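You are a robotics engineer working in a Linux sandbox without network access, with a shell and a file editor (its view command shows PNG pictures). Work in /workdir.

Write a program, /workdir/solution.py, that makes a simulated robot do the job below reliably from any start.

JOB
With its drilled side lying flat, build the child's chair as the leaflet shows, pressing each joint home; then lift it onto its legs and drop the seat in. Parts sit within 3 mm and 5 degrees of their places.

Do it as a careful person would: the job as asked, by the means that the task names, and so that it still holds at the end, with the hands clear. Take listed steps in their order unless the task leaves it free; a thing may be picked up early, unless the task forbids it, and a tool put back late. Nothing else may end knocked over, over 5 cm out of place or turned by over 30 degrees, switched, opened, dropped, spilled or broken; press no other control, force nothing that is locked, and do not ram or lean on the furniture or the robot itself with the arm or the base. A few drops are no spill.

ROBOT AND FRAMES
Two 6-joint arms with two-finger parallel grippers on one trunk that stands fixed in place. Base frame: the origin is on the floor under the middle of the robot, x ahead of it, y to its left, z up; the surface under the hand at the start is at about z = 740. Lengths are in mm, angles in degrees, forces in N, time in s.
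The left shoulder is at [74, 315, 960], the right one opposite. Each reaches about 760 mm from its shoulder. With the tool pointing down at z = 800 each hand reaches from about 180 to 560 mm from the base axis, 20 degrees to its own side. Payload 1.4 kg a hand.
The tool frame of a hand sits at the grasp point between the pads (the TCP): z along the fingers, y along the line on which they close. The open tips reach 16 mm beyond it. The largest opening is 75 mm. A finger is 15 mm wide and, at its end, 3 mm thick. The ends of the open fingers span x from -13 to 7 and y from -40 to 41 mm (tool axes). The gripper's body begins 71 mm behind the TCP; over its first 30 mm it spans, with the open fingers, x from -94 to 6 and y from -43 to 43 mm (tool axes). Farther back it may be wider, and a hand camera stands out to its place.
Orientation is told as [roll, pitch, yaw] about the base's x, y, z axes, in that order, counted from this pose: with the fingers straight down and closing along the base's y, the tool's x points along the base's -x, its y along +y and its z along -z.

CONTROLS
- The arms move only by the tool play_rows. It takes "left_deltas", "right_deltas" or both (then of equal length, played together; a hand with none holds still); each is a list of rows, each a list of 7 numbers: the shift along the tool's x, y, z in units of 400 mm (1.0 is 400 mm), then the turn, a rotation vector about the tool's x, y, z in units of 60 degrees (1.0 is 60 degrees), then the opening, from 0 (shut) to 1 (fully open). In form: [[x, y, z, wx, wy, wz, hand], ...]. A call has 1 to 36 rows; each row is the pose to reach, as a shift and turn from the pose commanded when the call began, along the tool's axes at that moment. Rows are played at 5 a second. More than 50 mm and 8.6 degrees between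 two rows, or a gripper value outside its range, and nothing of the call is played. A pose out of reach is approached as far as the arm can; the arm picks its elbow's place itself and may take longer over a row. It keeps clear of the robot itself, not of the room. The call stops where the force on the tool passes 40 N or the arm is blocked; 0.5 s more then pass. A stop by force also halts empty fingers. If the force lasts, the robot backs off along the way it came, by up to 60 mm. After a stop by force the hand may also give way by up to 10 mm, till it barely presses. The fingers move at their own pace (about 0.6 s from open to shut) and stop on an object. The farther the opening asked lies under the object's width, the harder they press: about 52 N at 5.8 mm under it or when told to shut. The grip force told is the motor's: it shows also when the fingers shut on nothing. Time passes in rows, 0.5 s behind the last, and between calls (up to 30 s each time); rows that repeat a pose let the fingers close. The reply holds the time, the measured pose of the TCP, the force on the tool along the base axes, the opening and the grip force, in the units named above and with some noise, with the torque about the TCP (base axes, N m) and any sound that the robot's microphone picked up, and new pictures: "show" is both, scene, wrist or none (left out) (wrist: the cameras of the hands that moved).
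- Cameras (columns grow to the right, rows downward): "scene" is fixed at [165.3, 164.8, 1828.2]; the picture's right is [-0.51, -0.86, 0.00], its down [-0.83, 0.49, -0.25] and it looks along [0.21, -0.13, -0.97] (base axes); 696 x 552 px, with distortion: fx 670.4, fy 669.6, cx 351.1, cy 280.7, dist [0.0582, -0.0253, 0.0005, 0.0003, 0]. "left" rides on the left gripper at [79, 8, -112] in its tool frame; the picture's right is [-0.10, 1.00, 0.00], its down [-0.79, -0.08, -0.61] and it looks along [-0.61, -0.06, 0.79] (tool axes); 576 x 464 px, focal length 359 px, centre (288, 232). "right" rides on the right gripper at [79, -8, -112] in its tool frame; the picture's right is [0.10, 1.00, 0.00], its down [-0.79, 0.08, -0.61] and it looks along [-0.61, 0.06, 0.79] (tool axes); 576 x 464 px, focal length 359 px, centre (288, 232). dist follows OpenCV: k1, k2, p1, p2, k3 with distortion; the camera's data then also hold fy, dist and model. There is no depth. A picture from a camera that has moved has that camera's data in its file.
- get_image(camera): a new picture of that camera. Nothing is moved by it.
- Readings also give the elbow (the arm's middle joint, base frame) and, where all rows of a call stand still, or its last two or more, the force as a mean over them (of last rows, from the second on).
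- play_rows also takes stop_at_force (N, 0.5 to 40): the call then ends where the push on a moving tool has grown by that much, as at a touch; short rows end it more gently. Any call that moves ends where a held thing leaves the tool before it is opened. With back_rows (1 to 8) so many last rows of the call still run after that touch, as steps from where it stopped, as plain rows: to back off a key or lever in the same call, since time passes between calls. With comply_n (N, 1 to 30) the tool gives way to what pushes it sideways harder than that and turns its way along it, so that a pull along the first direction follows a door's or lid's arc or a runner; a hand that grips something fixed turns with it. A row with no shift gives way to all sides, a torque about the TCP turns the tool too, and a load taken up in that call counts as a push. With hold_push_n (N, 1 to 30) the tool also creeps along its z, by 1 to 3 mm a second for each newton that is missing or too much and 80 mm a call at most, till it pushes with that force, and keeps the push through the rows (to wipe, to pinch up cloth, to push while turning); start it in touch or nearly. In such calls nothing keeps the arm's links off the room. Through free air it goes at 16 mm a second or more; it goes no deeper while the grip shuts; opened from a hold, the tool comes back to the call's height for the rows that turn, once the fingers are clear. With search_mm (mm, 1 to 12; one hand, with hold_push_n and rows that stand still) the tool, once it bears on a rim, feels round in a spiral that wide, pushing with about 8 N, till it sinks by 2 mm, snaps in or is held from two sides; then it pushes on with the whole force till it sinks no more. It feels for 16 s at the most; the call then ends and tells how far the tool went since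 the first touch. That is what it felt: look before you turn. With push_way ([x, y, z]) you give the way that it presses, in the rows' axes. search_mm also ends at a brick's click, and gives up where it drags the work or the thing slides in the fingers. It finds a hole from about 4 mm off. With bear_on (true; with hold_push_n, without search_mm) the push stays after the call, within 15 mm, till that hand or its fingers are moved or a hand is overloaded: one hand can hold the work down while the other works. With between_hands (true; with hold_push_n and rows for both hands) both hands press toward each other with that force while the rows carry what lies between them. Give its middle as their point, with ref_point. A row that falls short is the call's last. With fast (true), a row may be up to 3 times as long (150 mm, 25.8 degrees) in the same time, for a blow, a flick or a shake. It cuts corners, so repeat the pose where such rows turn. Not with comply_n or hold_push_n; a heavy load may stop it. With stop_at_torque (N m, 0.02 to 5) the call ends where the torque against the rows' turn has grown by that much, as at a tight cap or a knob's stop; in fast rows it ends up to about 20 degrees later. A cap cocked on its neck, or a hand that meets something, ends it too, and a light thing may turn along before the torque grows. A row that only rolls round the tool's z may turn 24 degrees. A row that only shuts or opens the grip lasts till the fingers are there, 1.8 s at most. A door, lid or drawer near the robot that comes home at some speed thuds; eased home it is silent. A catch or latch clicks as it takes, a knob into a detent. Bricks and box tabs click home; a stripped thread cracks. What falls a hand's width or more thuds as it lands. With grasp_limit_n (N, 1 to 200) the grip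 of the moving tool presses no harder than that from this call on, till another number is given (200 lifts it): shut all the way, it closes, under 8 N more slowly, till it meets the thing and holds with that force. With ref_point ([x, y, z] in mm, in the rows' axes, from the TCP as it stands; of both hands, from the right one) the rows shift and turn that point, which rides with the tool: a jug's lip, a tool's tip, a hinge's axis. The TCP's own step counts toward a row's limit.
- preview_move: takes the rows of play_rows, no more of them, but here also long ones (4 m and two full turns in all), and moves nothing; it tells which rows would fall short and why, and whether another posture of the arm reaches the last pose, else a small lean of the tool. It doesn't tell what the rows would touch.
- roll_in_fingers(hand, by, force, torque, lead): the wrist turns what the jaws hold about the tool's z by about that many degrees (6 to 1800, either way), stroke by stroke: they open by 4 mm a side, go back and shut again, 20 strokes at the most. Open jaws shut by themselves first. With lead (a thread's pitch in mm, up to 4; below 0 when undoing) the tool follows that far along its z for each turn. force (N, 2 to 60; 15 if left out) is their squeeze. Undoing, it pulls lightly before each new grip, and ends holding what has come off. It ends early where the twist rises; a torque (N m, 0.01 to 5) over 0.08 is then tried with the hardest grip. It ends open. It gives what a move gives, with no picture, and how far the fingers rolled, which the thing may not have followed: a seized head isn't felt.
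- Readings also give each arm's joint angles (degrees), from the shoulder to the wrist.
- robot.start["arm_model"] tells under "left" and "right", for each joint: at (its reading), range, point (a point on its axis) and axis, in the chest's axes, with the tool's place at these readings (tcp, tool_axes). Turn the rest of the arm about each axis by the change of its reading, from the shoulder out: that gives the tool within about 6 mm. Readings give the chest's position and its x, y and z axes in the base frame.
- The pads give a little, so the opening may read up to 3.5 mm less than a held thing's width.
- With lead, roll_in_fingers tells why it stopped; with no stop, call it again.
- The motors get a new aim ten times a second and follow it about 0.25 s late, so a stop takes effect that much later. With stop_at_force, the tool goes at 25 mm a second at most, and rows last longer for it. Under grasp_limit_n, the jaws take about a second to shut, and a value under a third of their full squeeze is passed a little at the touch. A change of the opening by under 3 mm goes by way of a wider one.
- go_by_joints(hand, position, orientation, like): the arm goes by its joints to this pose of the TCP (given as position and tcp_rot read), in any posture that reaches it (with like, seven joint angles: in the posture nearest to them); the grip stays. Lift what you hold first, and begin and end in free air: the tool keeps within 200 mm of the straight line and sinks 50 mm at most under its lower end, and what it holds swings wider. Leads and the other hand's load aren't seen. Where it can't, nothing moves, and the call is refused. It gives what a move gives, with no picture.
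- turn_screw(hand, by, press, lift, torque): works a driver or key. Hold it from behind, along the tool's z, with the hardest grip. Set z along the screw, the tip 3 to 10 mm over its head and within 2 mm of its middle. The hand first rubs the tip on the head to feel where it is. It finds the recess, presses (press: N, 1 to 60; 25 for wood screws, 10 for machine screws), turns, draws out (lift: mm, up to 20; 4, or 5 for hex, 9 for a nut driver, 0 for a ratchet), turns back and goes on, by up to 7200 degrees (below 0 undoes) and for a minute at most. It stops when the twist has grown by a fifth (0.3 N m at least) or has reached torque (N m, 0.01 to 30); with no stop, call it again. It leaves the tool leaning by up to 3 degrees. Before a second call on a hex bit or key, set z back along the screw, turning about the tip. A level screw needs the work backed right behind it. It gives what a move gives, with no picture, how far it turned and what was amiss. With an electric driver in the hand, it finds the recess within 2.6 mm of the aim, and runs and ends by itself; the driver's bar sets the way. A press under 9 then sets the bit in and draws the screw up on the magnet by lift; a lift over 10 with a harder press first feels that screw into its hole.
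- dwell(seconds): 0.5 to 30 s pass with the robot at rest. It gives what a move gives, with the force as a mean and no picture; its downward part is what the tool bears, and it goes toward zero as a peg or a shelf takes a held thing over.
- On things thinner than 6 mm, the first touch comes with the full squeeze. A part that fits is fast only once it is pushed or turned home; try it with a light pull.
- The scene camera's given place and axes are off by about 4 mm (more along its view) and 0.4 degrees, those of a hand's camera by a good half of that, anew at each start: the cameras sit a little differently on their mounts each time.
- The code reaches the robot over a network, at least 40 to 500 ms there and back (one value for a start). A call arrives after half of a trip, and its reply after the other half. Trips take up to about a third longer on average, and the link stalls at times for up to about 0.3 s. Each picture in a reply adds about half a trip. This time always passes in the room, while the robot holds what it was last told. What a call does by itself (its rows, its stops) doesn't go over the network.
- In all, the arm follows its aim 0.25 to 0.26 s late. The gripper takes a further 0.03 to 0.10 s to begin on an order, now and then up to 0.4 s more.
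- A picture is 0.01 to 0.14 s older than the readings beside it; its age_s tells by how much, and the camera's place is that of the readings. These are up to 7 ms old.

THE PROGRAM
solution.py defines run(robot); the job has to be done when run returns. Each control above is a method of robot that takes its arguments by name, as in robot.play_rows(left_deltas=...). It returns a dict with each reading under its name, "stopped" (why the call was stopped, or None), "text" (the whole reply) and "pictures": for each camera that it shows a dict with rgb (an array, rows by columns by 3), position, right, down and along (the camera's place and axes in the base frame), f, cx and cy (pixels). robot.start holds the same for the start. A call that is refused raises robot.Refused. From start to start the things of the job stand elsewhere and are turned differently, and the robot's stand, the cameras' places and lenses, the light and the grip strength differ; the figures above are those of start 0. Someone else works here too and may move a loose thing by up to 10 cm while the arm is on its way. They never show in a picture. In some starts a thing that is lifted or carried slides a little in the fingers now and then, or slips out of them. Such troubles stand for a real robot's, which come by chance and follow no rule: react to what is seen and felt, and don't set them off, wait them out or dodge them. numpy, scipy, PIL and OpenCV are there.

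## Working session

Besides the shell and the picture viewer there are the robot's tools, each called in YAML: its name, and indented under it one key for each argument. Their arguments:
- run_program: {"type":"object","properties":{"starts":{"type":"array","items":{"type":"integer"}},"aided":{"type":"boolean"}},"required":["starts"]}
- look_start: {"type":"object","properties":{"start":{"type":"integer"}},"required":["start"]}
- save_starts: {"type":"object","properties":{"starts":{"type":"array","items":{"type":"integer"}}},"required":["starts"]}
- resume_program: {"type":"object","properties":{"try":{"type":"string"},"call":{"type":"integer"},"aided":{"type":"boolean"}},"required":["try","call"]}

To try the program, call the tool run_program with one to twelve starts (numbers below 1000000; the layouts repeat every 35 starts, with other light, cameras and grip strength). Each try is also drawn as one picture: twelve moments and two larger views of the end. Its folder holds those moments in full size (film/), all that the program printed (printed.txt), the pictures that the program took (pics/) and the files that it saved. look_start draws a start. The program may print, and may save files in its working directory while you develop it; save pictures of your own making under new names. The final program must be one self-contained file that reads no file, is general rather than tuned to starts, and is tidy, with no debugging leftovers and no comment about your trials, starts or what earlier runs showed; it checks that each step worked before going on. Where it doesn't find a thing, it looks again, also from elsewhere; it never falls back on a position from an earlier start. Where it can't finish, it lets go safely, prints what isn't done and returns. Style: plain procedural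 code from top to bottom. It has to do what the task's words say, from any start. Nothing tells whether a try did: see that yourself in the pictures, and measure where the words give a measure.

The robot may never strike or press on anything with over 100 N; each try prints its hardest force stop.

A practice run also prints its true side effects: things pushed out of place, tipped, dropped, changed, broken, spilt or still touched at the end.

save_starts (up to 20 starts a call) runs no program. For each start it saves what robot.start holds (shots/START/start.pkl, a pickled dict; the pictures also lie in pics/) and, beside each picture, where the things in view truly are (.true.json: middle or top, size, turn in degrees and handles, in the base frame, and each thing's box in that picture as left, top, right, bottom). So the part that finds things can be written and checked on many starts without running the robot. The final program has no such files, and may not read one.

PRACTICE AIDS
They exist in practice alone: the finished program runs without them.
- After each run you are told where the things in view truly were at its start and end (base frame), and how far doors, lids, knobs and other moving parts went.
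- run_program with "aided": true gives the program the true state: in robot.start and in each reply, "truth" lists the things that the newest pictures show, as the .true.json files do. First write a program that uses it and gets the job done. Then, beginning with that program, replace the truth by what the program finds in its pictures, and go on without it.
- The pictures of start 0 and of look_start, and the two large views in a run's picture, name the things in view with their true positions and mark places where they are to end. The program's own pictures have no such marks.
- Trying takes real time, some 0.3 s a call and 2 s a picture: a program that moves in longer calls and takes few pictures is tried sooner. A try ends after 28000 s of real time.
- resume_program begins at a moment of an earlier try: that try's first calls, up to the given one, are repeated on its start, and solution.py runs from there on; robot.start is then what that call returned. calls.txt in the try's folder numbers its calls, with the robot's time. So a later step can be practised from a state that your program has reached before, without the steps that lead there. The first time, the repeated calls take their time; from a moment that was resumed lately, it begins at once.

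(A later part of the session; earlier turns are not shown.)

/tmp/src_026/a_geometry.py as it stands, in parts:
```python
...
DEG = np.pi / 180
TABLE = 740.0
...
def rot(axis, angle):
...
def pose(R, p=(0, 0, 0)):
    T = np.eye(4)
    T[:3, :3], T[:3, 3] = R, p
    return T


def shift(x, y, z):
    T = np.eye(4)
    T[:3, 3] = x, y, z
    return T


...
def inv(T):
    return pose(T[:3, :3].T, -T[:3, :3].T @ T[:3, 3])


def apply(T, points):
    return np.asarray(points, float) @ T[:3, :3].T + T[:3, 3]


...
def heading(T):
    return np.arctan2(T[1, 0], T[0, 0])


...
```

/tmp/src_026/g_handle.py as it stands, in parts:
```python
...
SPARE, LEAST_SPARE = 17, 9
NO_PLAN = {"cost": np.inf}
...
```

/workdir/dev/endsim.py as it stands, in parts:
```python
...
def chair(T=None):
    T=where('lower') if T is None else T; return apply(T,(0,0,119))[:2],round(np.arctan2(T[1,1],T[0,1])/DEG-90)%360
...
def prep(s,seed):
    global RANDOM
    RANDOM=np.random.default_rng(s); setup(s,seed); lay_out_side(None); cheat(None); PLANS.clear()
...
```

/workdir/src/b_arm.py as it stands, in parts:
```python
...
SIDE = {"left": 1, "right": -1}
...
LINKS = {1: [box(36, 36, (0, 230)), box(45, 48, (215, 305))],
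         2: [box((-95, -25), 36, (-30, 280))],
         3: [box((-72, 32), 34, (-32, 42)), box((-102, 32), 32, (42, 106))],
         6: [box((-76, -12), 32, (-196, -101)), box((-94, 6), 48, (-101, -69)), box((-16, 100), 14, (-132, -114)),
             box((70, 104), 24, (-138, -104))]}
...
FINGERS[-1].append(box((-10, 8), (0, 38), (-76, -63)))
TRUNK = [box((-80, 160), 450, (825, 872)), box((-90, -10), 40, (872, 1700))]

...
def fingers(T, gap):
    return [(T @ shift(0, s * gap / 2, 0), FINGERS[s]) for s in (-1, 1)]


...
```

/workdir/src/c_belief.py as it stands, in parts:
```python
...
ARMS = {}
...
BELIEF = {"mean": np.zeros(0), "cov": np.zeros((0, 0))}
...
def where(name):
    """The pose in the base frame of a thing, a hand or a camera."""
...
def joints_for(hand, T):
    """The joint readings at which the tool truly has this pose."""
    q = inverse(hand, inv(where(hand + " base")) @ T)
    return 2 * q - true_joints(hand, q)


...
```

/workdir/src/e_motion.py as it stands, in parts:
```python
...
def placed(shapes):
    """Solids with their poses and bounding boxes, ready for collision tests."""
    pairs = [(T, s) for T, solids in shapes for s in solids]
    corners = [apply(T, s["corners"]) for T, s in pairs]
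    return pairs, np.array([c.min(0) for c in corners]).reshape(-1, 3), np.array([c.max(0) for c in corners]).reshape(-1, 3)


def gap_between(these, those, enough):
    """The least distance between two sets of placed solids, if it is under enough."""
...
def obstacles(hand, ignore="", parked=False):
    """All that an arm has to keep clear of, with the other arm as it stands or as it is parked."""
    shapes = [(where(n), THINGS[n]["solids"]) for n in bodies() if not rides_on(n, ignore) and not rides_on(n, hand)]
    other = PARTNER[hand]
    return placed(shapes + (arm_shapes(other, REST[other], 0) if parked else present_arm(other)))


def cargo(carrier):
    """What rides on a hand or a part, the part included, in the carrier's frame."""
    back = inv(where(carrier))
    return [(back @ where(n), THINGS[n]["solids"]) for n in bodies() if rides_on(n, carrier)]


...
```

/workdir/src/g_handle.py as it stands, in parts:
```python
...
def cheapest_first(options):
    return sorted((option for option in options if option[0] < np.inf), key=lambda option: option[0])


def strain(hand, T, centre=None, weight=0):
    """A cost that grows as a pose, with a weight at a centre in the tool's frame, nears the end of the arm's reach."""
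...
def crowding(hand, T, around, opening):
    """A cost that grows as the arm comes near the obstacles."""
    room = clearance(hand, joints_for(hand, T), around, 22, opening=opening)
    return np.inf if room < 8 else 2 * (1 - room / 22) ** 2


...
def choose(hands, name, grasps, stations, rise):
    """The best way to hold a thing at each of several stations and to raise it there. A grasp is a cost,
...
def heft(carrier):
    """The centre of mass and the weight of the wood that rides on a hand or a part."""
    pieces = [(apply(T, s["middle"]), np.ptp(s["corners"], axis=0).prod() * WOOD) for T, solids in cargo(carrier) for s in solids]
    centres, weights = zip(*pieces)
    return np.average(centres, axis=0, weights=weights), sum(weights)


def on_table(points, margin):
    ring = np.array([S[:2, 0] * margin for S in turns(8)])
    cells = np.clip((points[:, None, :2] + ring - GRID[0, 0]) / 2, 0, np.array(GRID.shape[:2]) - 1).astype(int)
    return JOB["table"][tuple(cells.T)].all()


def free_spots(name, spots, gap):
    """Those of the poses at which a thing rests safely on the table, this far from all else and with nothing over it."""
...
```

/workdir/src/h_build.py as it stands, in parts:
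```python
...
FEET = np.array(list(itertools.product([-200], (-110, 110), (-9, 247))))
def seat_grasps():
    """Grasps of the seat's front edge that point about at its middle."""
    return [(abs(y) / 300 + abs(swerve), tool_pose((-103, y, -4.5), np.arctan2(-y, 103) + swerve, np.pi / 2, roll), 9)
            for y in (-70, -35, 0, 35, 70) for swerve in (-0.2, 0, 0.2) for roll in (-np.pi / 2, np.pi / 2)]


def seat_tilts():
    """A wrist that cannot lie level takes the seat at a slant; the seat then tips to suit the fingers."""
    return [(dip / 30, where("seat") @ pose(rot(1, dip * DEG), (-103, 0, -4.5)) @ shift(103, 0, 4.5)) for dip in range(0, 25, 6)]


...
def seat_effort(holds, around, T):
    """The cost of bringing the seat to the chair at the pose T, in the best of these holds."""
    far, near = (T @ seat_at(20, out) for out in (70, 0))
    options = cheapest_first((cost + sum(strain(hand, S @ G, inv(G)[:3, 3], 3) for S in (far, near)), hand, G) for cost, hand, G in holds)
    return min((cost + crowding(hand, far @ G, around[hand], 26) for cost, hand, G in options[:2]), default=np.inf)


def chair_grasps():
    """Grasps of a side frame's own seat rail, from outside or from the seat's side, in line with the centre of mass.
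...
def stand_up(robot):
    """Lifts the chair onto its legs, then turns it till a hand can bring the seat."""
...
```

View /workdir/start0/pics/000_scene.png

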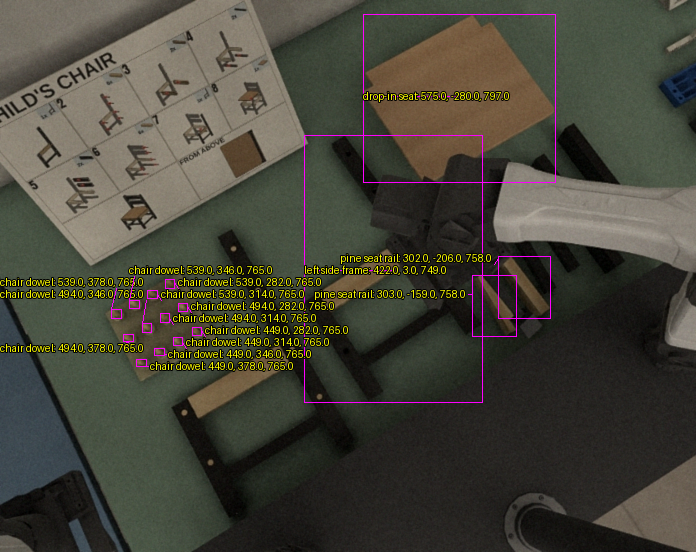

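```bash
cd /workdir; sed -i 's/box((-90, -10), 40, (872, 1700))/box((-90, 14), 55, (872, 1700))/' src/b_arm.py; cat > /tmp/b.py <<'F'
__name__='x'
exec(open('/workdir/dev/endsim.py').read())
for a in sys.argv[1:]:
    seed,s=divmod(int(a),35); prep(s,seed)
    print('==',a,where('lower')[:2,3],'seat',where('seat')[:2,3],'offs',[BELIEF['mean'][ARMS[h]['at']][:6]/DEG for h in SIDE])
    plans = (choose([hand], "seat", [option], [seat_tilts()], 60) for hand in SIDE for option in seat_grasps())
    holds = cheapest_first((plan["cost"], plan["hand"], plan["G"]) for plan in plans if plan is not NO_PLAN)[:12]
    spots = (pose(rot(2, yaw * DEG) @ rot(1, -np.pi / 2), (x, y, TABLE + 200)) @ shift(0, 0, -119)
             for x in range(300, 740, 30) for y in range(-520, 401, 20) for yaw in np.arange(0, 360, 7.5))
    t=time.time(); spots = [T for T in free_spots("lower", spots, 20) if on_table(apply(T, FEET), 20)]
    around = {hand: obstacles(hand, "lower", parked=True) for hand in SIDE}
    good = cheapest_first((seat_effort(holds, around, T), T) for T in spots)
    print(len(spots),len(good),time.time()-t)
    c,w=heft('lower'); load=placed(cargo('lower'))
    for cost,G,width in chair_grasps():
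        if not(gap_between(placed([(G, LINKS[6])]), load, 8) >= 8 and gap_between(placed(fingers(G, width + SPARE)), load, 5) >= 5): continue
        for h in SIDE:
            ok=cheapest_first((e+strain(h,T@G)+strain(h,shift(0,0,30)@T@G,apply(inv(G),c),w),T) for e,T in good)
            ok2=[(e,T) for e,T in ok if crowding(h,T@G,around[h],width+17)<9]
            P=where('lower')@G
            if ok: print(h,G[:3,3],G[:3,2]*10,G[1,0].round(),'src',round(float(strain(h,P)+strain(h,shift(0,0,30)@P,apply(inv(G),c),w)),1),len(ok),len(ok2),*[(round(float(e),1),*chair(T)) for e,T in ok2[:2]])
F
(python3 /tmp/b.py 3 5 > /tmp/o1.txt 2>&1 & python3 /tmp/b.py 7 8 > /tmp/o2.txt 2>&1; wait); cat /tmp/o1.txt /tmp/o2.txt
```

```text
== 3 [416. -58.] seat [ 675. -330.] offs [array([-0., -1., -0., -0., -0., -1.]), array([-1., -1.,  0., -1., -1., -2.])]
2175 677 40.439095973968506
right [-28. -34. 238.] [ -0.   1. -10.] 1.0 src inf 87 87 (1.1, array([510.,  80.]), 68) (1.1, array([540.,  80.]), 75)
right [-28. -34. 238.] [  0.  -0. -10.] 1.0 src inf 109 109 (0.9, array([540.,  80.]), 75) (0.9, array([540.,  60.]), 75)
right [-28. -34. 238.] [  0.  -1. -10.] 1.0 src inf 136 136 (0.8, array([450., 240.]), 105) (0.8, array([570.,  40.]), 75)
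left [-28. -34. 238.] [  0.  -3. -10.] 1.0 src inf 5 5 (2.6, array([540., -60.]), 30) (2.7, array([540.,  20.]), 38)
right [-28. -34. 238.] [  0.  -3. -10.] 1.0 src inf 130 130 (0.8, array([600.,  60.]), 90) (0.8, array([570.,  60.]), 90)
left [-28. -34. 238.] [ 0. -4. -9.] 1.0 src inf 23 23 (1.3, array([570., 280.]), 68) (1.5, array([570., 260.]), 68)
right [-28. -34. 238.] [ 0. -4. -9.] 1.0 src inf 109 109 (0.8, array([570.,  40.]), 90) (0.8, array([600.,  20.]), 90)
left [-28. -34. 238.] [ 0. -5. -8.] 1.0 src 0.6 60 58 (0.7, array([570., 280.]), 68) (0.8, array([570., 260.]), 68)
right [-28. -34. 238.] [ 0. -5. -8.] 1.0 src inf 98 98 (0.9, array([540.,  20.]), 90) (0.9, array([570.,   0.]), 90)
left [-28. -34.   0.] [-0. -4.  9.] -1.0 src inf 89 79 (1.3, array([570., 260.]), 105) (1.3, array([570.,  40.]), 82)
right [-28. -34.   0.] [-0. -4.  9.] -1.0 src inf 62 24 (1.1, array([510.,  80.]), 150) (1.1, array([510.,  60.]), 150)
left [-28. -34.   0.] [-0. -3. 10.] -1.0 src inf 67 56 (1.2, array([570.,  40.]), 90) (1.3, array([540.,  40.]), 90)
right [-28. -34.   0.] [-0. -3. 10.] -1.0 src inf 42 17 (1.5, array([540.,   0.]), 150) (1.5, array([540., -20.]), 150)
left [-28. -34.   0.] [-0. -1. 10.] -1.0 src inf 37 30 (2.0, array([570.,  20.]), 90) (2.0, array([540.,  20.]), 90)
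right [-28. -34.   0.] [-0. -1. 10.] -1.0 src inf 17 4 (2.3, array([510.,  60.]), 158) (2.4, array([510.,  80.]), 158)
left [-28. -34.   0.] [ 0.  0. 10.] -1.0 src inf 6 5 (2.6, array([570., -20.]), 180) (2.9, array([540., -20.]), 180)
left [-28. -34. 238.] [-0. -4. -9.] -1.0 src inf 25 24 (1.1, array([570., 280.]), 68) (1.3, array([570., 260.]), 68)
right [-28. -34. 238.] [-0. -4. -9.] -1.0 src inf 27 27 (1.6, array([540., -20.]), 98) (1.7, array([570., -40.]), 98)
left [-28. -34. 238.] [ -0.  -3. -10.] -1.0 src inf 7 7 (2.4, array([540., -60.]), 30) (2.5, array([540., -40.]), 30)
right [-28. -34. 238.] [ -0.  -3. -10.] -1.0 src inf 32 32 (1.7, array([570.,   0.]), 98) (1.8, array([540.,   0.]), 98)
right [-28. -34. 238.] [ -0.  -1. -10.] -1.0 src inf 18 18 (2.3, array([510., -20.]), 90) (2.3, array([570.,  20.]), 98)
left [-28. -34.   0.] [-0.  1. 10.] 1.0 src inf 26 26 (1.4, array([540., -40.]), 120) (1.5, array([570., -40.]), 112)
right [-28. -34.   0.] [-0.  1. 10.] 1.0 src inf 62 41 (1.3, array([570.,  80.]), 180) (1.3, array([570., 100.]), 180)
left [-28. -34.   0.] [ 0.  0. 10.] 1.0 src inf 49 49 (1.3, array([570., -40.]), 112) (1.3, array([570., -20.]), 112)
right [-28. -34.   0.] [ 0.  0. 10.] 1.0 src inf 97 58 (0.9, array([570., 120.]), 180) (0.9, array([570., 100.]), 180)
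left [-28. -34.   0.] [ 0. -1. 10.] 1.0 src inf 70 70 (1.4, array([570.,  20.]), 105) (1.5, array([570.,   0.]), 98)
right [-28. -34.   0.] [ 0. -1. 10.] 1.0 src inf 125 61 (0.8, array([570., 140.]), 172) (0.8, array([570., 120.]), 172)
left [-28. -34.   0.] [ 0. -3. 10.] 1.0 src inf 108 108 (1.1, array([570.,  20.]), 98) (1.1, array([600., -40.]), 90)
right [-28. -34.   0.] [ 0. -3. 10.] 1.0 src inf 140 65 (0.7, array([570., 120.]), 165) (0.7, array([570., 100.]), 165)
left [-28. -34.   0.] [ 0. -4.  9.] 1.0 src inf 132 132 (0.8, array([600.,  20.]), 90) (0.9, array([600.,   0.]), 90)
right [-28. -34.   0.] [ 0. -4.  9.] 1.0 src inf 146 65 (0.7, array([540., 100.]), 165) (0.7, array([540.,  80.]), 165)
left [-28. -34.   0.] [ 0. -5.  8.] 1.0 src inf 161 161 (0.7, array([570., 280.]), 112) (0.7, array([600.,  60.]), 90)
right [-28. -34.   0.] [ 0. -5.  8.] 1.0 src inf 158 73 (0.7, array([540., 120.]), 150) (0.7, array([540., 100.]), 150)
left [-26. -26.   0.] [-8. -5. -0.] 1.0 src inf 294 294 (0.5, array([540., 300.]), 82) (0.5, array([510., 300.]), 82)
right [-26. -26.   0.] [-8. -5. -0.] 1.0 src inf 93 93 (0.8, array([480.,  60.]), 150) (0.8, array([540.,   0.]), 142)
left [-26. -26.   0.] [-8. -6. -0.] 1.0 src inf 217 217 (0.5, array([540., 300.]), 82) (0.5, array([570., 300.]), 82)
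right [-26. -26.   0.] [-8. -6. -0.] 1.0 src inf 62 62 (0.9, array([480.,  60.]), 135) (1.0, array([510.,   0.]), 128)
left [-26. -26. 238.] [-8. -5. -0.] 1.0 src inf 164 164 (0.5, array([540., 300.]), 82) (0.5, array([570., 240.]), 68)
right [-26. -26. 238.] [-8. -5. -0.] 1.0 src inf 47 47 (1.3, array([450.,  40.]), 135) (1.3, array([480., -20.]), 128)
left [-26. -26. 238.] [-8. -6. -0.] 1.0 src inf 176 176 (0.5, array([540., 300.]), 82) (0.5, array([570., 300.]), 82)
right [-26. -26. 238.] [-8. -6. -0.] 1.0 src inf 47 47 (1.1, array([450.,  60.]), 135) (1.2, array([510., -20.]), 128)
== 5 [383. -93.] seat [ 575. -380.] offs [array([ 0., -1., -0.,  1.,  4., -3.]), array([-1.,  0., -1., -2.,  2.,  0.])]
1992 221 35.31871700286865
right [-28. -34. 238.] [ -0.   1. -10.] 1.0 src 1.0 23 21 (0.7, array([480., 220.]), 82) (1.0, array([450., 240.]), 90)
right [-28. -34. 238.] [  0.  -0. -10.] 1.0 src inf 34 29 (0.7, array([450., 240.]), 90) (0.8, array([480., 220.]), 90)
right [-28. -34. 238.] [  0.  -1. -10.] 1.0 src inf 43 41 (1.0, array([480., 220.]), 98) (1.0, array([480., 200.]), 98)
right [-28. -34. 238.] [  0.  -3. -10.] 1.0 src inf 54 54 (1.0, array([480., 220.]), 105) (1.0, array([450., 220.]), 105)
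right [-28. -34. 238.] [ 0. -4. -9.] 1.0 src inf 40 40 (1.1, array([450., 200.]), 105) (1.1, array([420., 200.]), 105)
right [-28. -34. 238.] [ 0. -5. -8.] 1.0 src inf 28 28 (1.4, array([420., 200.]), 112) (1.6, array([510.,   0.]), 90)
left [-28. -34.   0.] [-0. -4.  9.] -1.0 src inf 14 10 (2.3, array([480., -20.]), 75) (3.1, array([450., -40.]), 75)
right [-28. -34.   0.] [-0. -4.  9.] -1.0 src inf 30 0
left [-28. -34.   0.] [-0. -3. 10.] -1.0 src inf 10 7 (2.4, array([480.,   0.]), 82) (2.7, array([450., -40.]), 75)
right [-28. -34.   0.] [-0. -3. 10.] -1.0 src inf 23 0
left [-28. -34.   0.] [-0. -1. 10.] -1.0 src inf 7 6 (2.6, array([480., -20.]), 82) (2.7, array([450., -20.]), 82)
right [-28. -34.   0.] [-0. -1. 10.] -1.0 src inf 9 0
right [-28. -34. 238.] [-0. -4. -9.] -1.0 src inf 7 7 (2.8, array([510., -40.]), 90) (2.9, array([480.,   0.]), 98)
right [-28. -34. 238.] [ -0.  -3. -10.] -1.0 src inf 12 12 (2.2, array([510., -20.]), 90) (2.4, array([390., 180.]), 120)
right [-28. -34. 238.] [ -0.  -1. -10.] -1.0 src inf 9 9 (2.5, array([510.,   0.]), 90) (2.5, array([480.,   0.]), 90)
left [-28. -34.   0.] [-0.  1. 10.] 1.0 src inf 5 4 (3.7, array([480., -20.]), 98) (3.8, array([450., -20.]), 98)
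right [-28. -34.   0.] [-0.  1. 10.] 1.0 src inf 13 0
left [-28. -34.   0.] [ 0.  0. 10.] 1.0 src inf 26 21 (2.8, array([480.,   0.]), 98) (2.9, array([450.,   0.]), 98)
right [-28. -34.   0.] [ 0.  0. 10.] 1.0 src inf 32 0
left [-28. -34.   0.] [ 0. -1. 10.] 1.0 src inf 38 37 (2.1, array([510., -20.]), 90) (2.1, array([510.,   0.]), 90)
right [-28. -34.   0.] [ 0. -1. 10.] 1.0 src inf 54 0
left [-28. -34.   0.] [ 0. -3. 10.] 1.0 src inf 47 47 (1.6, array([510.,   0.]), 90) (1.7, array([510., -20.]), 90)
right [-28. -34.   0.] [ 0. -3. 10.] 1.0 src inf 73 0
left [-28. -34.   0.] [ 0. -4.  9.] 1.0 src inf 56 55 (1.6, array([510.,   0.]), 90) (1.6, array([480.,   0.]), 82)
right [-28. -34.   0.] [ 0. -4.  9.] 1.0 src inf 72 0
left [-28. -34.   0.] [ 0. -5.  8.] 1.0 src inf 54 52 (1.4, array([480., 200.]), 98) (1.4, array([480., 220.]), 98)
right [-28. -34.   0.] [ 0. -5.  8.] 1.0 src inf 74 0
left [-26. -26.   0.] [-8. -5. -0.] 1.0 src inf 103 103 (0.7, array([480., 220.]), 82) (0.7, array([510., 240.]), 90)
right [-26. -26.   0.] [-8. -5. -0.] 1.0 src inf 83 83 (1.2, array([450., 120.]), 158) (1.2, array([450., 100.]), 158)
left [-26. -26.   0.] [-8. -6. -0.] 1.0 src inf 74 74 (0.7, array([480., 220.]), 82) (0.7, array([510., 240.]), 90)
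right [-26. -26.   0.] [-8. -6. -0.] 1.0 src inf 59 59 (1.3, array([420., 100.]), 150) (1.3, array([420.,  80.]), 150)
left [-26. -26. 238.] [-8. -5. -0.] 1.0 src inf 47 47 (0.7, array([480., 220.]), 82) (0.7, array([510., 240.]), 90)
right [-26. -26. 238.] [-8. -5. -0.] 1.0 src inf 78 78 (1.5, array([510.,   0.]), 90) (1.5, array([480.,   0.]), 82)
left [-26. -26. 238.] [-8. -6. -0.] 1.0 src inf 53 53 (0.7, array([480., 220.]), 82) (0.7, array([510., 240.]), 90)
right [-26. -26. 238.] [-8. -6. -0.] 1.0 src inf 61 61 (1.4, array([390., 100.]), 150) (1.4, array([420.,  40.]), 150)
== 7 [417. -89.] seat [ 575. -380.] offs [array([-0., -0.,  0.,  2.,  1.,  2.]), array([-0.,  1., -0., -2.,  2., -2.])]
1992 186 35.35149812698364
right [-28. -34. 238.] [ -0.   1. -10.] 1.0 src 1.1 23 21 (0.7, array([480., 220.]), 82) (1.0, array([450., 240.]), 90)
right [-28. -34. 238.] [  0.  -0. -10.] 1.0 src inf 36 32 (0.9, array([480., 220.]), 90) (0.9, array([450., 220.]), 90)
right [-28. -34. 238.] [  0.  -1. -10.] 1.0 src inf 41 39 (1.0, array([480., 220.]), 98) (1.0, array([480., 200.]), 98)
right [-28. -34. 238.] [  0.  -3. -10.] 1.0 src inf 47 47 (1.0, array([480., 220.]), 105) (1.0, array([450., 220.]), 105)
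right [-28. -34. 238.] [ 0. -4. -9.] 1.0 src inf 34 34 (1.2, array([420., 200.]), 105) (1.3, array([450., 200.]), 112)
right [-28. -34. 238.] [ 0. -5. -8.] 1.0 src inf 22 22 (1.5, array([420., 200.]), 112) (1.7, array([510.,   0.]), 90)
left [-28. -34.   0.] [-0. -4.  9.] -1.0 src inf 13 12 (2.4, array([480., -20.]), 75) (2.4, array([480., -40.]), 75)
right [-28. -34.   0.] [-0. -4.  9.] -1.0 src inf 26 0
left [-28. -34.   0.] [-0. -3. 10.] -1.0 src inf 15 11 (2.5, array([480.,   0.]), 82) (2.7, array([480., -20.]), 82)
right [-28. -34.   0.] [-0. -3. 10.] -1.0 src inf 21 0
left [-28. -34.   0.] [-0. -1. 10.] -1.0 src inf 4 4 (2.9, array([480., -40.]), 82) (3.1, array([480., -20.]), 82)
right [-28. -34.   0.] [-0. -1. 10.] -1.0 src inf 8 0
right [-28. -34. 238.] [-0. -4. -9.] -1.0 src inf 3 3 (3.0, array([510., -40.]), 90) (3.1, array([480.,   0.]), 98)
right [-28. -34. 238.] [ -0.  -3. -10.] -1.0 src inf 9 9 (2.4, array([510., -20.]), 90) (2.5, array([390., 180.]), 120)
right [-28. -34. 238.] [ -0.  -1. -10.] -1.0 src inf 9 9 (2.5, array([510.,   0.]), 90) (2.6, array([480.,   0.]), 90)
right [-28. -34.   0.] [-0.  1. 10.] 1.0 src inf 5 0
left [-28. -34.   0.] [ 0.  0. 10.] 1.0 src inf 11 9 (3.2, array([480.,   0.]), 98) (3.3, array([450.,   0.]), 98)
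right [-28. -34.   0.] [ 0.  0. 10.] 1.0 src inf 15 0
left [-28. -34.   0.] [ 0. -1. 10.] 1.0 src inf 28 28 (2.4, array([510., -20.]), 90) (2.5, array([510.,   0.]), 90)
right [-28. -34.   0.] [ 0. -1. 10.] 1.0 src inf 28 0
left [-28. -34.   0.] [ 0. -3. 10.] 1.0 src inf 41 41 (1.8, array([510.,   0.]), 90) (1.9, array([510., -20.]), 90)
right [-28. -34.   0.] [ 0. -3. 10.] 1.0 src inf 44 0
left [-28. -34.   0.] [ 0. -4.  9.] 1.0 src inf 51 51 (1.7, array([510.,   0.]), 90) (1.8, array([480.,   0.]), 82)
right [-28. -34.   0.] [ 0. -4.  9.] 1.0 src inf 51 0
left [-28. -34.   0.] [ 0. -5.  8.] 1.0 src inf 58 56 (1.6, array([480., 200.]), 98) (1.7, array([480., 220.]), 98)
right [-28. -34.   0.] [ 0. -5.  8.] 1.0 src inf 62 0
left [-26. -26.   0.] [-8. -5. -0.] 1.0 src inf 68 68 (0.7, array([480., 220.]), 82) (0.7, array([480., 240.]), 82)
right [-26. -26.   0.] [-8. -5. -0.] 1.0 src inf 60 60 (1.3, array([450., 120.]), 158) (1.3, array([420., 100.]), 150)
left [-26. -26.   0.] [-8. -6. -0.] 1.0 src inf 45 45 (0.7, array([480., 220.]), 82) (0.7, array([480., 240.]), 82)
right [-26. -26.   0.] [-8. -6. -0.] 1.0 src inf 45 45 (1.3, array([420., 100.]), 150) (1.4, array([390., 100.]), 150)
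left [-26. -26. 238.] [-8. -5. -0.] 1.0 src inf 46 46 (0.7, array([480., 220.]), 82) (0.7, array([480., 240.]), 82)
right [-26. -26. 238.] [-8. -5. -0.] 1.0 src inf 43 43 (1.6, array([420.,  40.]), 142) (1.7, array([390.,  80.]), 150)
left [-26. -26. 238.] [-8. -6. -0.] 1.0 src inf 54 54 (0.7, array([480., 220.]), 82) (0.7, array([480., 240.]), 82)
right [-26. -26. 238.] [-8. -6. -0.] 1.0 src inf 34 34 (1.4, array([390., 100.]), 150) (1.5, array([420.,  40.]), 150)
== 8 [ 380. -137.] seat [ 625. -430.] offs [array([ 1.,  0.,  0.,  1., -1.,  1.]), array([-2.,  0., -0.,  0.,  1., -5.])]
2159 235 37.01013803482056
right [-28. -34. 238.] [ -0.   1. -10.] 1.0 src 0.8 37 37 (0.7, array([480., 200.]), 82) (0.7, array([510., 200.]), 82)
right [-28. -34. 238.] [  0.  -0. -10.] 1.0 src 1.2 46 46 (0.7, array([480., 180.]), 82) (0.8, array([540., 160.]), 82)
right [-28. -34. 238.] [  0.  -1. -10.] 1.0 src inf 47 47 (0.8, array([540., 160.]), 90) (0.9, array([480., 180.]), 90)
right [-28. -34. 238.] [  0.  -3. -10.] 1.0 src inf 44 44 (0.9, array([480., 180.]), 98) (0.9, array([510., 160.]), 98)
left [-28. -34. 238.] [ 0. -4. -9.] 1.0 src inf 1 1 (2.6, array([510., 180.]), 60)
right [-28. -34. 238.] [ 0. -4. -9.] 1.0 src inf 34 34 (0.9, array([510., 160.]), 105) (0.9, array([480., 160.]), 105)
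left [-28. -34. 238.] [ 0. -5. -8.] 1.0 src inf 3 3 (1.7, array([510., 180.]), 60) (1.8, array([510., 160.]), 60)
right [-28. -34. 238.] [ 0. -5. -8.] 1.0 src inf 29 29 (1.1, array([510., 160.]), 112) (1.2, array([510., 140.]), 112)
left [-28. -34.   0.] [-0. -4.  9.] -1.0 src inf 48 33 (1.7, array([540., 180.]), 98) (1.7, array([540., 200.]), 98)
right [-28. -34.   0.] [-0. -4.  9.] -1.0 src inf 18 1 (2.8, array([480., -80.]), 135)
left [-28. -34.   0.] [-0. -3. 10.] -1.0 src inf 21 14 (2.3, array([540., 160.]), 98) (2.4, array([510., -80.]), 75)
right [-28. -34.   0.] [-0. -3. 10.] -1.0 src inf 17 0
left [-28. -34.   0.] [-0. -1. 10.] -1.0 src inf 6 4 (2.7, array([480., -60.]), 82) (2.7, array([510., -40.]), 82)
right [-28. -34.   0.] [-0. -1. 10.] -1.0 src inf 10 5 (2.1, array([510.,  60.]), 158) (2.1, array([510.,  80.]), 158)
left [-28. -34. 238.] [-0. -4. -9.] -1.0 src inf 1 1 (2.5, array([510., 180.]), 60)
right [-28. -34. 238.] [-0. -4. -9.] -1.0 src inf 3 3 (2.6, array([540., -60.]), 90) (3.2, array([ 540., -120.]), 82)
right [-28. -34. 238.] [ -0.  -3. -10.] -1.0 src inf 8 8 (2.1, array([540., -40.]), 90) (2.6, array([ 540., -100.]), 82)
right [-28. -34. 238.] [ -0.  -1. -10.] -1.0 src inf 8 8 (2.5, array([510., -60.]), 82) (2.7, array([540., -80.]), 82)
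right [-28. -34.   0.] [-0.  1. 10.] 1.0 src inf 24 18 (1.7, array([540., 120.]), 180) (1.7, array([540., 100.]), 180)
left [-28. -34.   0.] [ 0.  0. 10.] 1.0 src inf 5 5 (2.6, array([510., 140.]), 120) (2.6, array([510., 160.]), 120)
right [-28. -34.   0.] [ 0.  0. 10.] 1.0 src inf 48 31 (1.2, array([540., 180.]), 180) (1.2, array([540., 160.]), 180)
left [-28. -34.   0.] [ 0. -1. 10.] 1.0 src inf 25 25 (2.0, array([510., 140.]), 112) (2.1, array([510., 180.]), 120)
right [-28. -34.   0.] [ 0. -1. 10.] 1.0 src inf 70 29 (1.0, array([510., 160.]), 172) (1.1, array([540., 120.]), 180)
left [-28. -34.   0.] [ 0. -3. 10.] 1.0 src inf 31 31 (1.7, array([540., -60.]), 82) (1.8, array([540., -40.]), 90)
right [-28. -34.   0.] [ 0. -3. 10.] 1.0 src inf 74 25 (0.9, array([510., 100.]), 165) (0.9, array([510., 120.]), 165)
left [-28. -34.   0.] [ 0. -4.  9.] 1.0 src inf 54 54 (1.3, array([540., -60.]), 82) (1.4, array([510., 160.]), 105)
right [-28. -34.   0.] [ 0. -4.  9.] 1.0 src inf 70 16 (0.7, array([510., 160.]), 165) (0.7, array([510., 120.]), 165)
left [-28. -34.   0.] [ 0. -5.  8.] 1.0 src inf 77 75 (1.0, array([540., 160.]), 98) (1.0, array([540., 180.]), 98)
right [-28. -34.   0.] [ 0. -5.  8.] 1.0 src inf 61 9 (0.8, array([510., 140.]), 158) (0.9, array([510., 120.]), 158)
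left [-26. -26.   0.] [-8. -5. -0.] 1.0 src inf 95 95 (0.5, array([540., 200.]), 82) (0.6, array([510., 200.]), 82)
right [-26. -26.   0.] [-8. -5. -0.] 1.0 src inf 49 49 (1.0, array([480.,  40.]), 150) (1.1, array([450.,  40.]), 150)
left [-26. -26.   0.] [-8. -6. -0.] 1.0 src inf 60 60 (0.5, array([540., 200.]), 82) (0.6, array([510., 200.]), 82)
right [-26. -26.   0.] [-8. -6. -0.] 1.0 src inf 25 25 (1.1, array([450.,  40.]), 150) (1.2, array([450.,  60.]), 142)
left [-26. -26. 238.] [-8. -5. -0.] 1.0 src inf 52 52 (0.5, array([540., 200.]), 82) (0.6, array([510., 200.]), 82)
right [-26. -26. 238.] [-8. -5. -0.] 1.0 src inf 18 18 (1.6, array([420.,  20.]), 150) (1.7, array([450., -20.]), 142)
left [-26. -26. 238.] [-8. -6. -0.] 1.0 src inf 59 59 (0.5, array([540., 200.]), 82) (0.6, array([510., 200.]), 82)
right [-26. -26. 238.] [-8. -6. -0.] 1.0 src inf 27 27 (1.4, array([450.,  40.]), 142) (1.4, array([450.,  20.]), 142)
```

```bash
cd /workdir; cat > /tmp/b.py <<'F'
__name__='x'
exec(open('/workdir/dev/endsim.py').read())
_hw=has_way; _pcm=plan_chair_move
def has_way(p):
    t=time.time(); r=_hw(p); G=p['G']; S=p['poses'][1]
    print('  way',r,f'{time.time()-t:.0f}s',p['hand'],round(float(p['cost']),1),G[:3,3],G[:3,2]*10,G[1,0].round(),'from',S[:2,3],round(heading(S)/DEG),'to',*chair(p['poses'][0]),*[joints_for(p['hand'],shift(0,0,38)@T@G)/DEG for T in p['poses'][::-1]]); return r
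def plan_chair_move(e,s):
    print(' move',len(e),len(s),sorted(round(heading(T)/DEG) for _,T in s)); return _pcm(e,s)
for a in sys.argv[1:]:
    seed,s=divmod(int(a),35); prep(s,seed); print('==',a)
    try: stand_up(None)
    except Mishap as e: print(e)
F
(python3 /tmp/b.py 3 5 > /tmp/o1.txt 2>&1 & python3 /tmp/b.py 7 8 > /tmp/o2.txt 2>&1; wait); cat /tmp/o1.txt /tmp/o2.txt
```

```text
== 3
 move 333 50 [-123, -115, -102, -100, -100, -95, -93, -89, -87, -85, -79, -74, -71, -69, -69, -69, -56, -55, -55, -52, -50, -39, -37, -36, -28, -25, -24, -23, -15, -11, -1, 0, 0, 1, 3, 26, 27, 27, 34, 37, 54, 66, 84, 101, 105, 106, 106, 109, 114, 117]
  way True 1s right 1.5 [-28. -34. 238.] [ 0. -4. -9.] 1.0 from [312.   6.] 105 to [570.  40.] 90 [47. 22. 69. 69. 14. 31.] [  6.  58.  83. -50. -59.  92.]
 move 333 1 [0]
  way False 0s left 2.3 [-28. -34. 238.] [ 0. -5. -8.] 1.0 from [416. -58.] 0 to [540.   0.] 45 [-46.  56.  14.  87.  22.  41.] [-61.  66.  66. -42. -74.  91.]
  way True 1s right 6.0 [-28. -34. 238.] [ 0.  5. -8.] -1.0 from [416. -58.] 0 to [510.   0.] 315 [ 26.  17.  76.  73. -27. -59.] [ 67.  52.  97. -58.  81. -88.]
  way False 0s left 1.3 [-28. -34. 238.] [ 0. -5. -8.] 1.0 from [416. -58.] 0 to [312.   6.] 105 [-46.  56.  14.  87.  22.  41.] [-53.  29.  59.  79. -29. -63.]
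 move 333 1 [0]
  way False 0s left 2.3 [-28. -34. 238.] [ 0. -5. -8.] 1.0 from [416. -58.] 0 to [540.   0.] 45 [-46.  56.  14.  87.  22.  41.] [-61.  66.  66. -42. -74.  91.]
  way True 4s right 6.0 [-28. -34. 238.] [ 0.  5. -8.] -1.0 from [416. -58.] 0 to [510.   0.] 315 [ 26.  17.  76.  73. -27. -59.] [ 67.  52.  97. -58.  81. -88.]
 move 287 1 [-45]
the chair stands where no arm can bring the seat
== 5
 move 363 50 [-123, -120, -102, -94, -93, -93, -90, -88, -87, -87, -80, -80, -76, -74, -68, -52, -35, -35, -27, -26, -21, -19, -19, -14, -14, -9, -8, -5, -4, -2, 3, 4, 9, 11, 12, 13, 17, 18, 24, 25, 25, 27, 27, 30, 31, 33, 54, 60, 87, 127]
  way True 1s right 2.5 [-28. -34. 238.] [ 0. -4. -9.] 1.0 from [305. -76.] 87 to [480.   0.] 90 [39.  5. 90. 70. 14. 38.] [  2.  43. 114. -65. -66.  90.]
 move 363 1 [6]
  way False 0s left 1.6 [-28. -34. 238.] [ 0. -5. -8.] 1.0 from [383. -93.] 6 to [305. -76.] 87 [-53.  56.  14.  82.  12.  30.] [-61.  51.  22.  88. -31. -51.]
 move 363 1 [6]
no arm gets at the part
== 7
 move 363 50 [-116, -111, -107, -106, -98, -96, -94, -94, -94, -94, -93, -93, -93, -91, -91, -91, -91, -91, -88, -87, -87, -87, -85, -84, -83, -80, -79, -63, -61, -59, -39, -23, -16, -13, -11, -11, -11, -5, -4, -4, -3, 3, 5, 6, 6, 9, 11, 11, 18, 20]
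  way True 2s left 4.2 [-28. -34. 238.] [ 0.  6. -8.] -1.0 from [382. -71.] -94 to [ 360. -160.] 225 [-57.  22.  72.  57. -32. -47.] [-24.  48. 103. -64.  70. -92.]
 move 363 1 [3]
  way True 2s right 0.6 [-28. -34. 238.] [ 0.  6. -8.] -1.0 from [417. -89.] 3 to [382. -71.] 266 [ 17.  14.  81.  75. -40. -70.] [51.  7. 90. 58. 30. 48.]
 move 363 1 [-94]
  way True 4s left 4.2 [-28. -34. 238.] [ 0.  6. -8.] -1.0 from [382. -71.] -94 to [ 360. -160.] 225 [-57.  22.  72.  57. -32. -47.] [-24.  48. 103. -64.  70. -92.]
 move 232 1 [-135]
  way True 0s left 5.5 [-28. -34. 238.] [ 0.  6. -8.] -1.0 from [ 276. -244.] -135 to [360. -40.] 225 [-24.  48. 103. -64.  70. -92.] [ -9.  43. 114. -70.  85. -92.]
 move 196 1 [-135]
  way False 49s right 3.1 [-26. -26.   0.] [-8. -5. -0.] 1.0 from [ 276. -124.] -135 to [390. -40.] 90 [  34.    4.  107.   77.  -33. -101.] [51. 45. 48. 66. 23. 48.]
  way False 48s right 3.3 [-26. -26.   0.] [-8. -6. -0.] 1.0 from [ 276. -124.] -135 to [420. -40.] 90 [  32.    5.  106.   79.  -37. -105.] [50. 48. 45. 63. 25. 45.]
the chair stands where no arm can bring the seat
== 8
 move 316 50 [-128, -126, -120, -118, -106, -105, -102, -100, -98, -95, -95, -94, -85, -82, -82, -80, -79, -79, -78, -76, -74, -67, -64, -62, -59, -44, -40, -38, -35, -34, -34, -32, -31, -27, -26, -26, -21, -19, -16, -13, -12, -8, -8, -1, -1, 2, 2, 4, 10, 16]
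  way True 1s left 4.2 [-28. -34. 238.] [ 0.  5. -8.] -1.0 from [353. 115.] -74 to [ 420. -160.] 240 [-42.  -5. 100.  64. -25. -54.] [-23.  48. 103. -63.  68. -91.]
 move 316 1 [0]
  way True 2s right 6.4 [-28. -34. 238.] [ 0.  6. -8.] -1.0 from [ 380. -137.] 0 to [ 480. -120.] 300 [ 13.   3.  94.  74. -40. -71.] [ 65.  41. 118. -70.  82. -86.]
  way True 0s right 0.5 [-28. -34. 238.] [ 0.  6. -8.] -1.0 from [ 380. -137.] 0 to [353. 115.] 286 [ 13.   3.  94.  74. -40. -71.] [68. 36. 51. 65. 29. 47.]
 move 316 1 [-74]
  way True 1s left 4.2 [-28. -34. 238.] [ 0.  5. -8.] -1.0 from [353. 115.] -74 to [ 420. -160.] 240 [-42.  -5. 100.  64. -25. -54.] [-23.  48. 103. -63.  68. -91.]
 move 247 1 [-120]
  way True 0s left 4.7 [-28. -34. 238.] [ 0.  6. -8.] -1.0 from [ 360. -263.] -120 to [ 420. -160.] 225 [-23.  45. 110. -66.  59. -91.] [-22.  57.  84. -53.  75. -91.]
 move 217 1 [-135]
the chair stands where no arm can bring the seat
```

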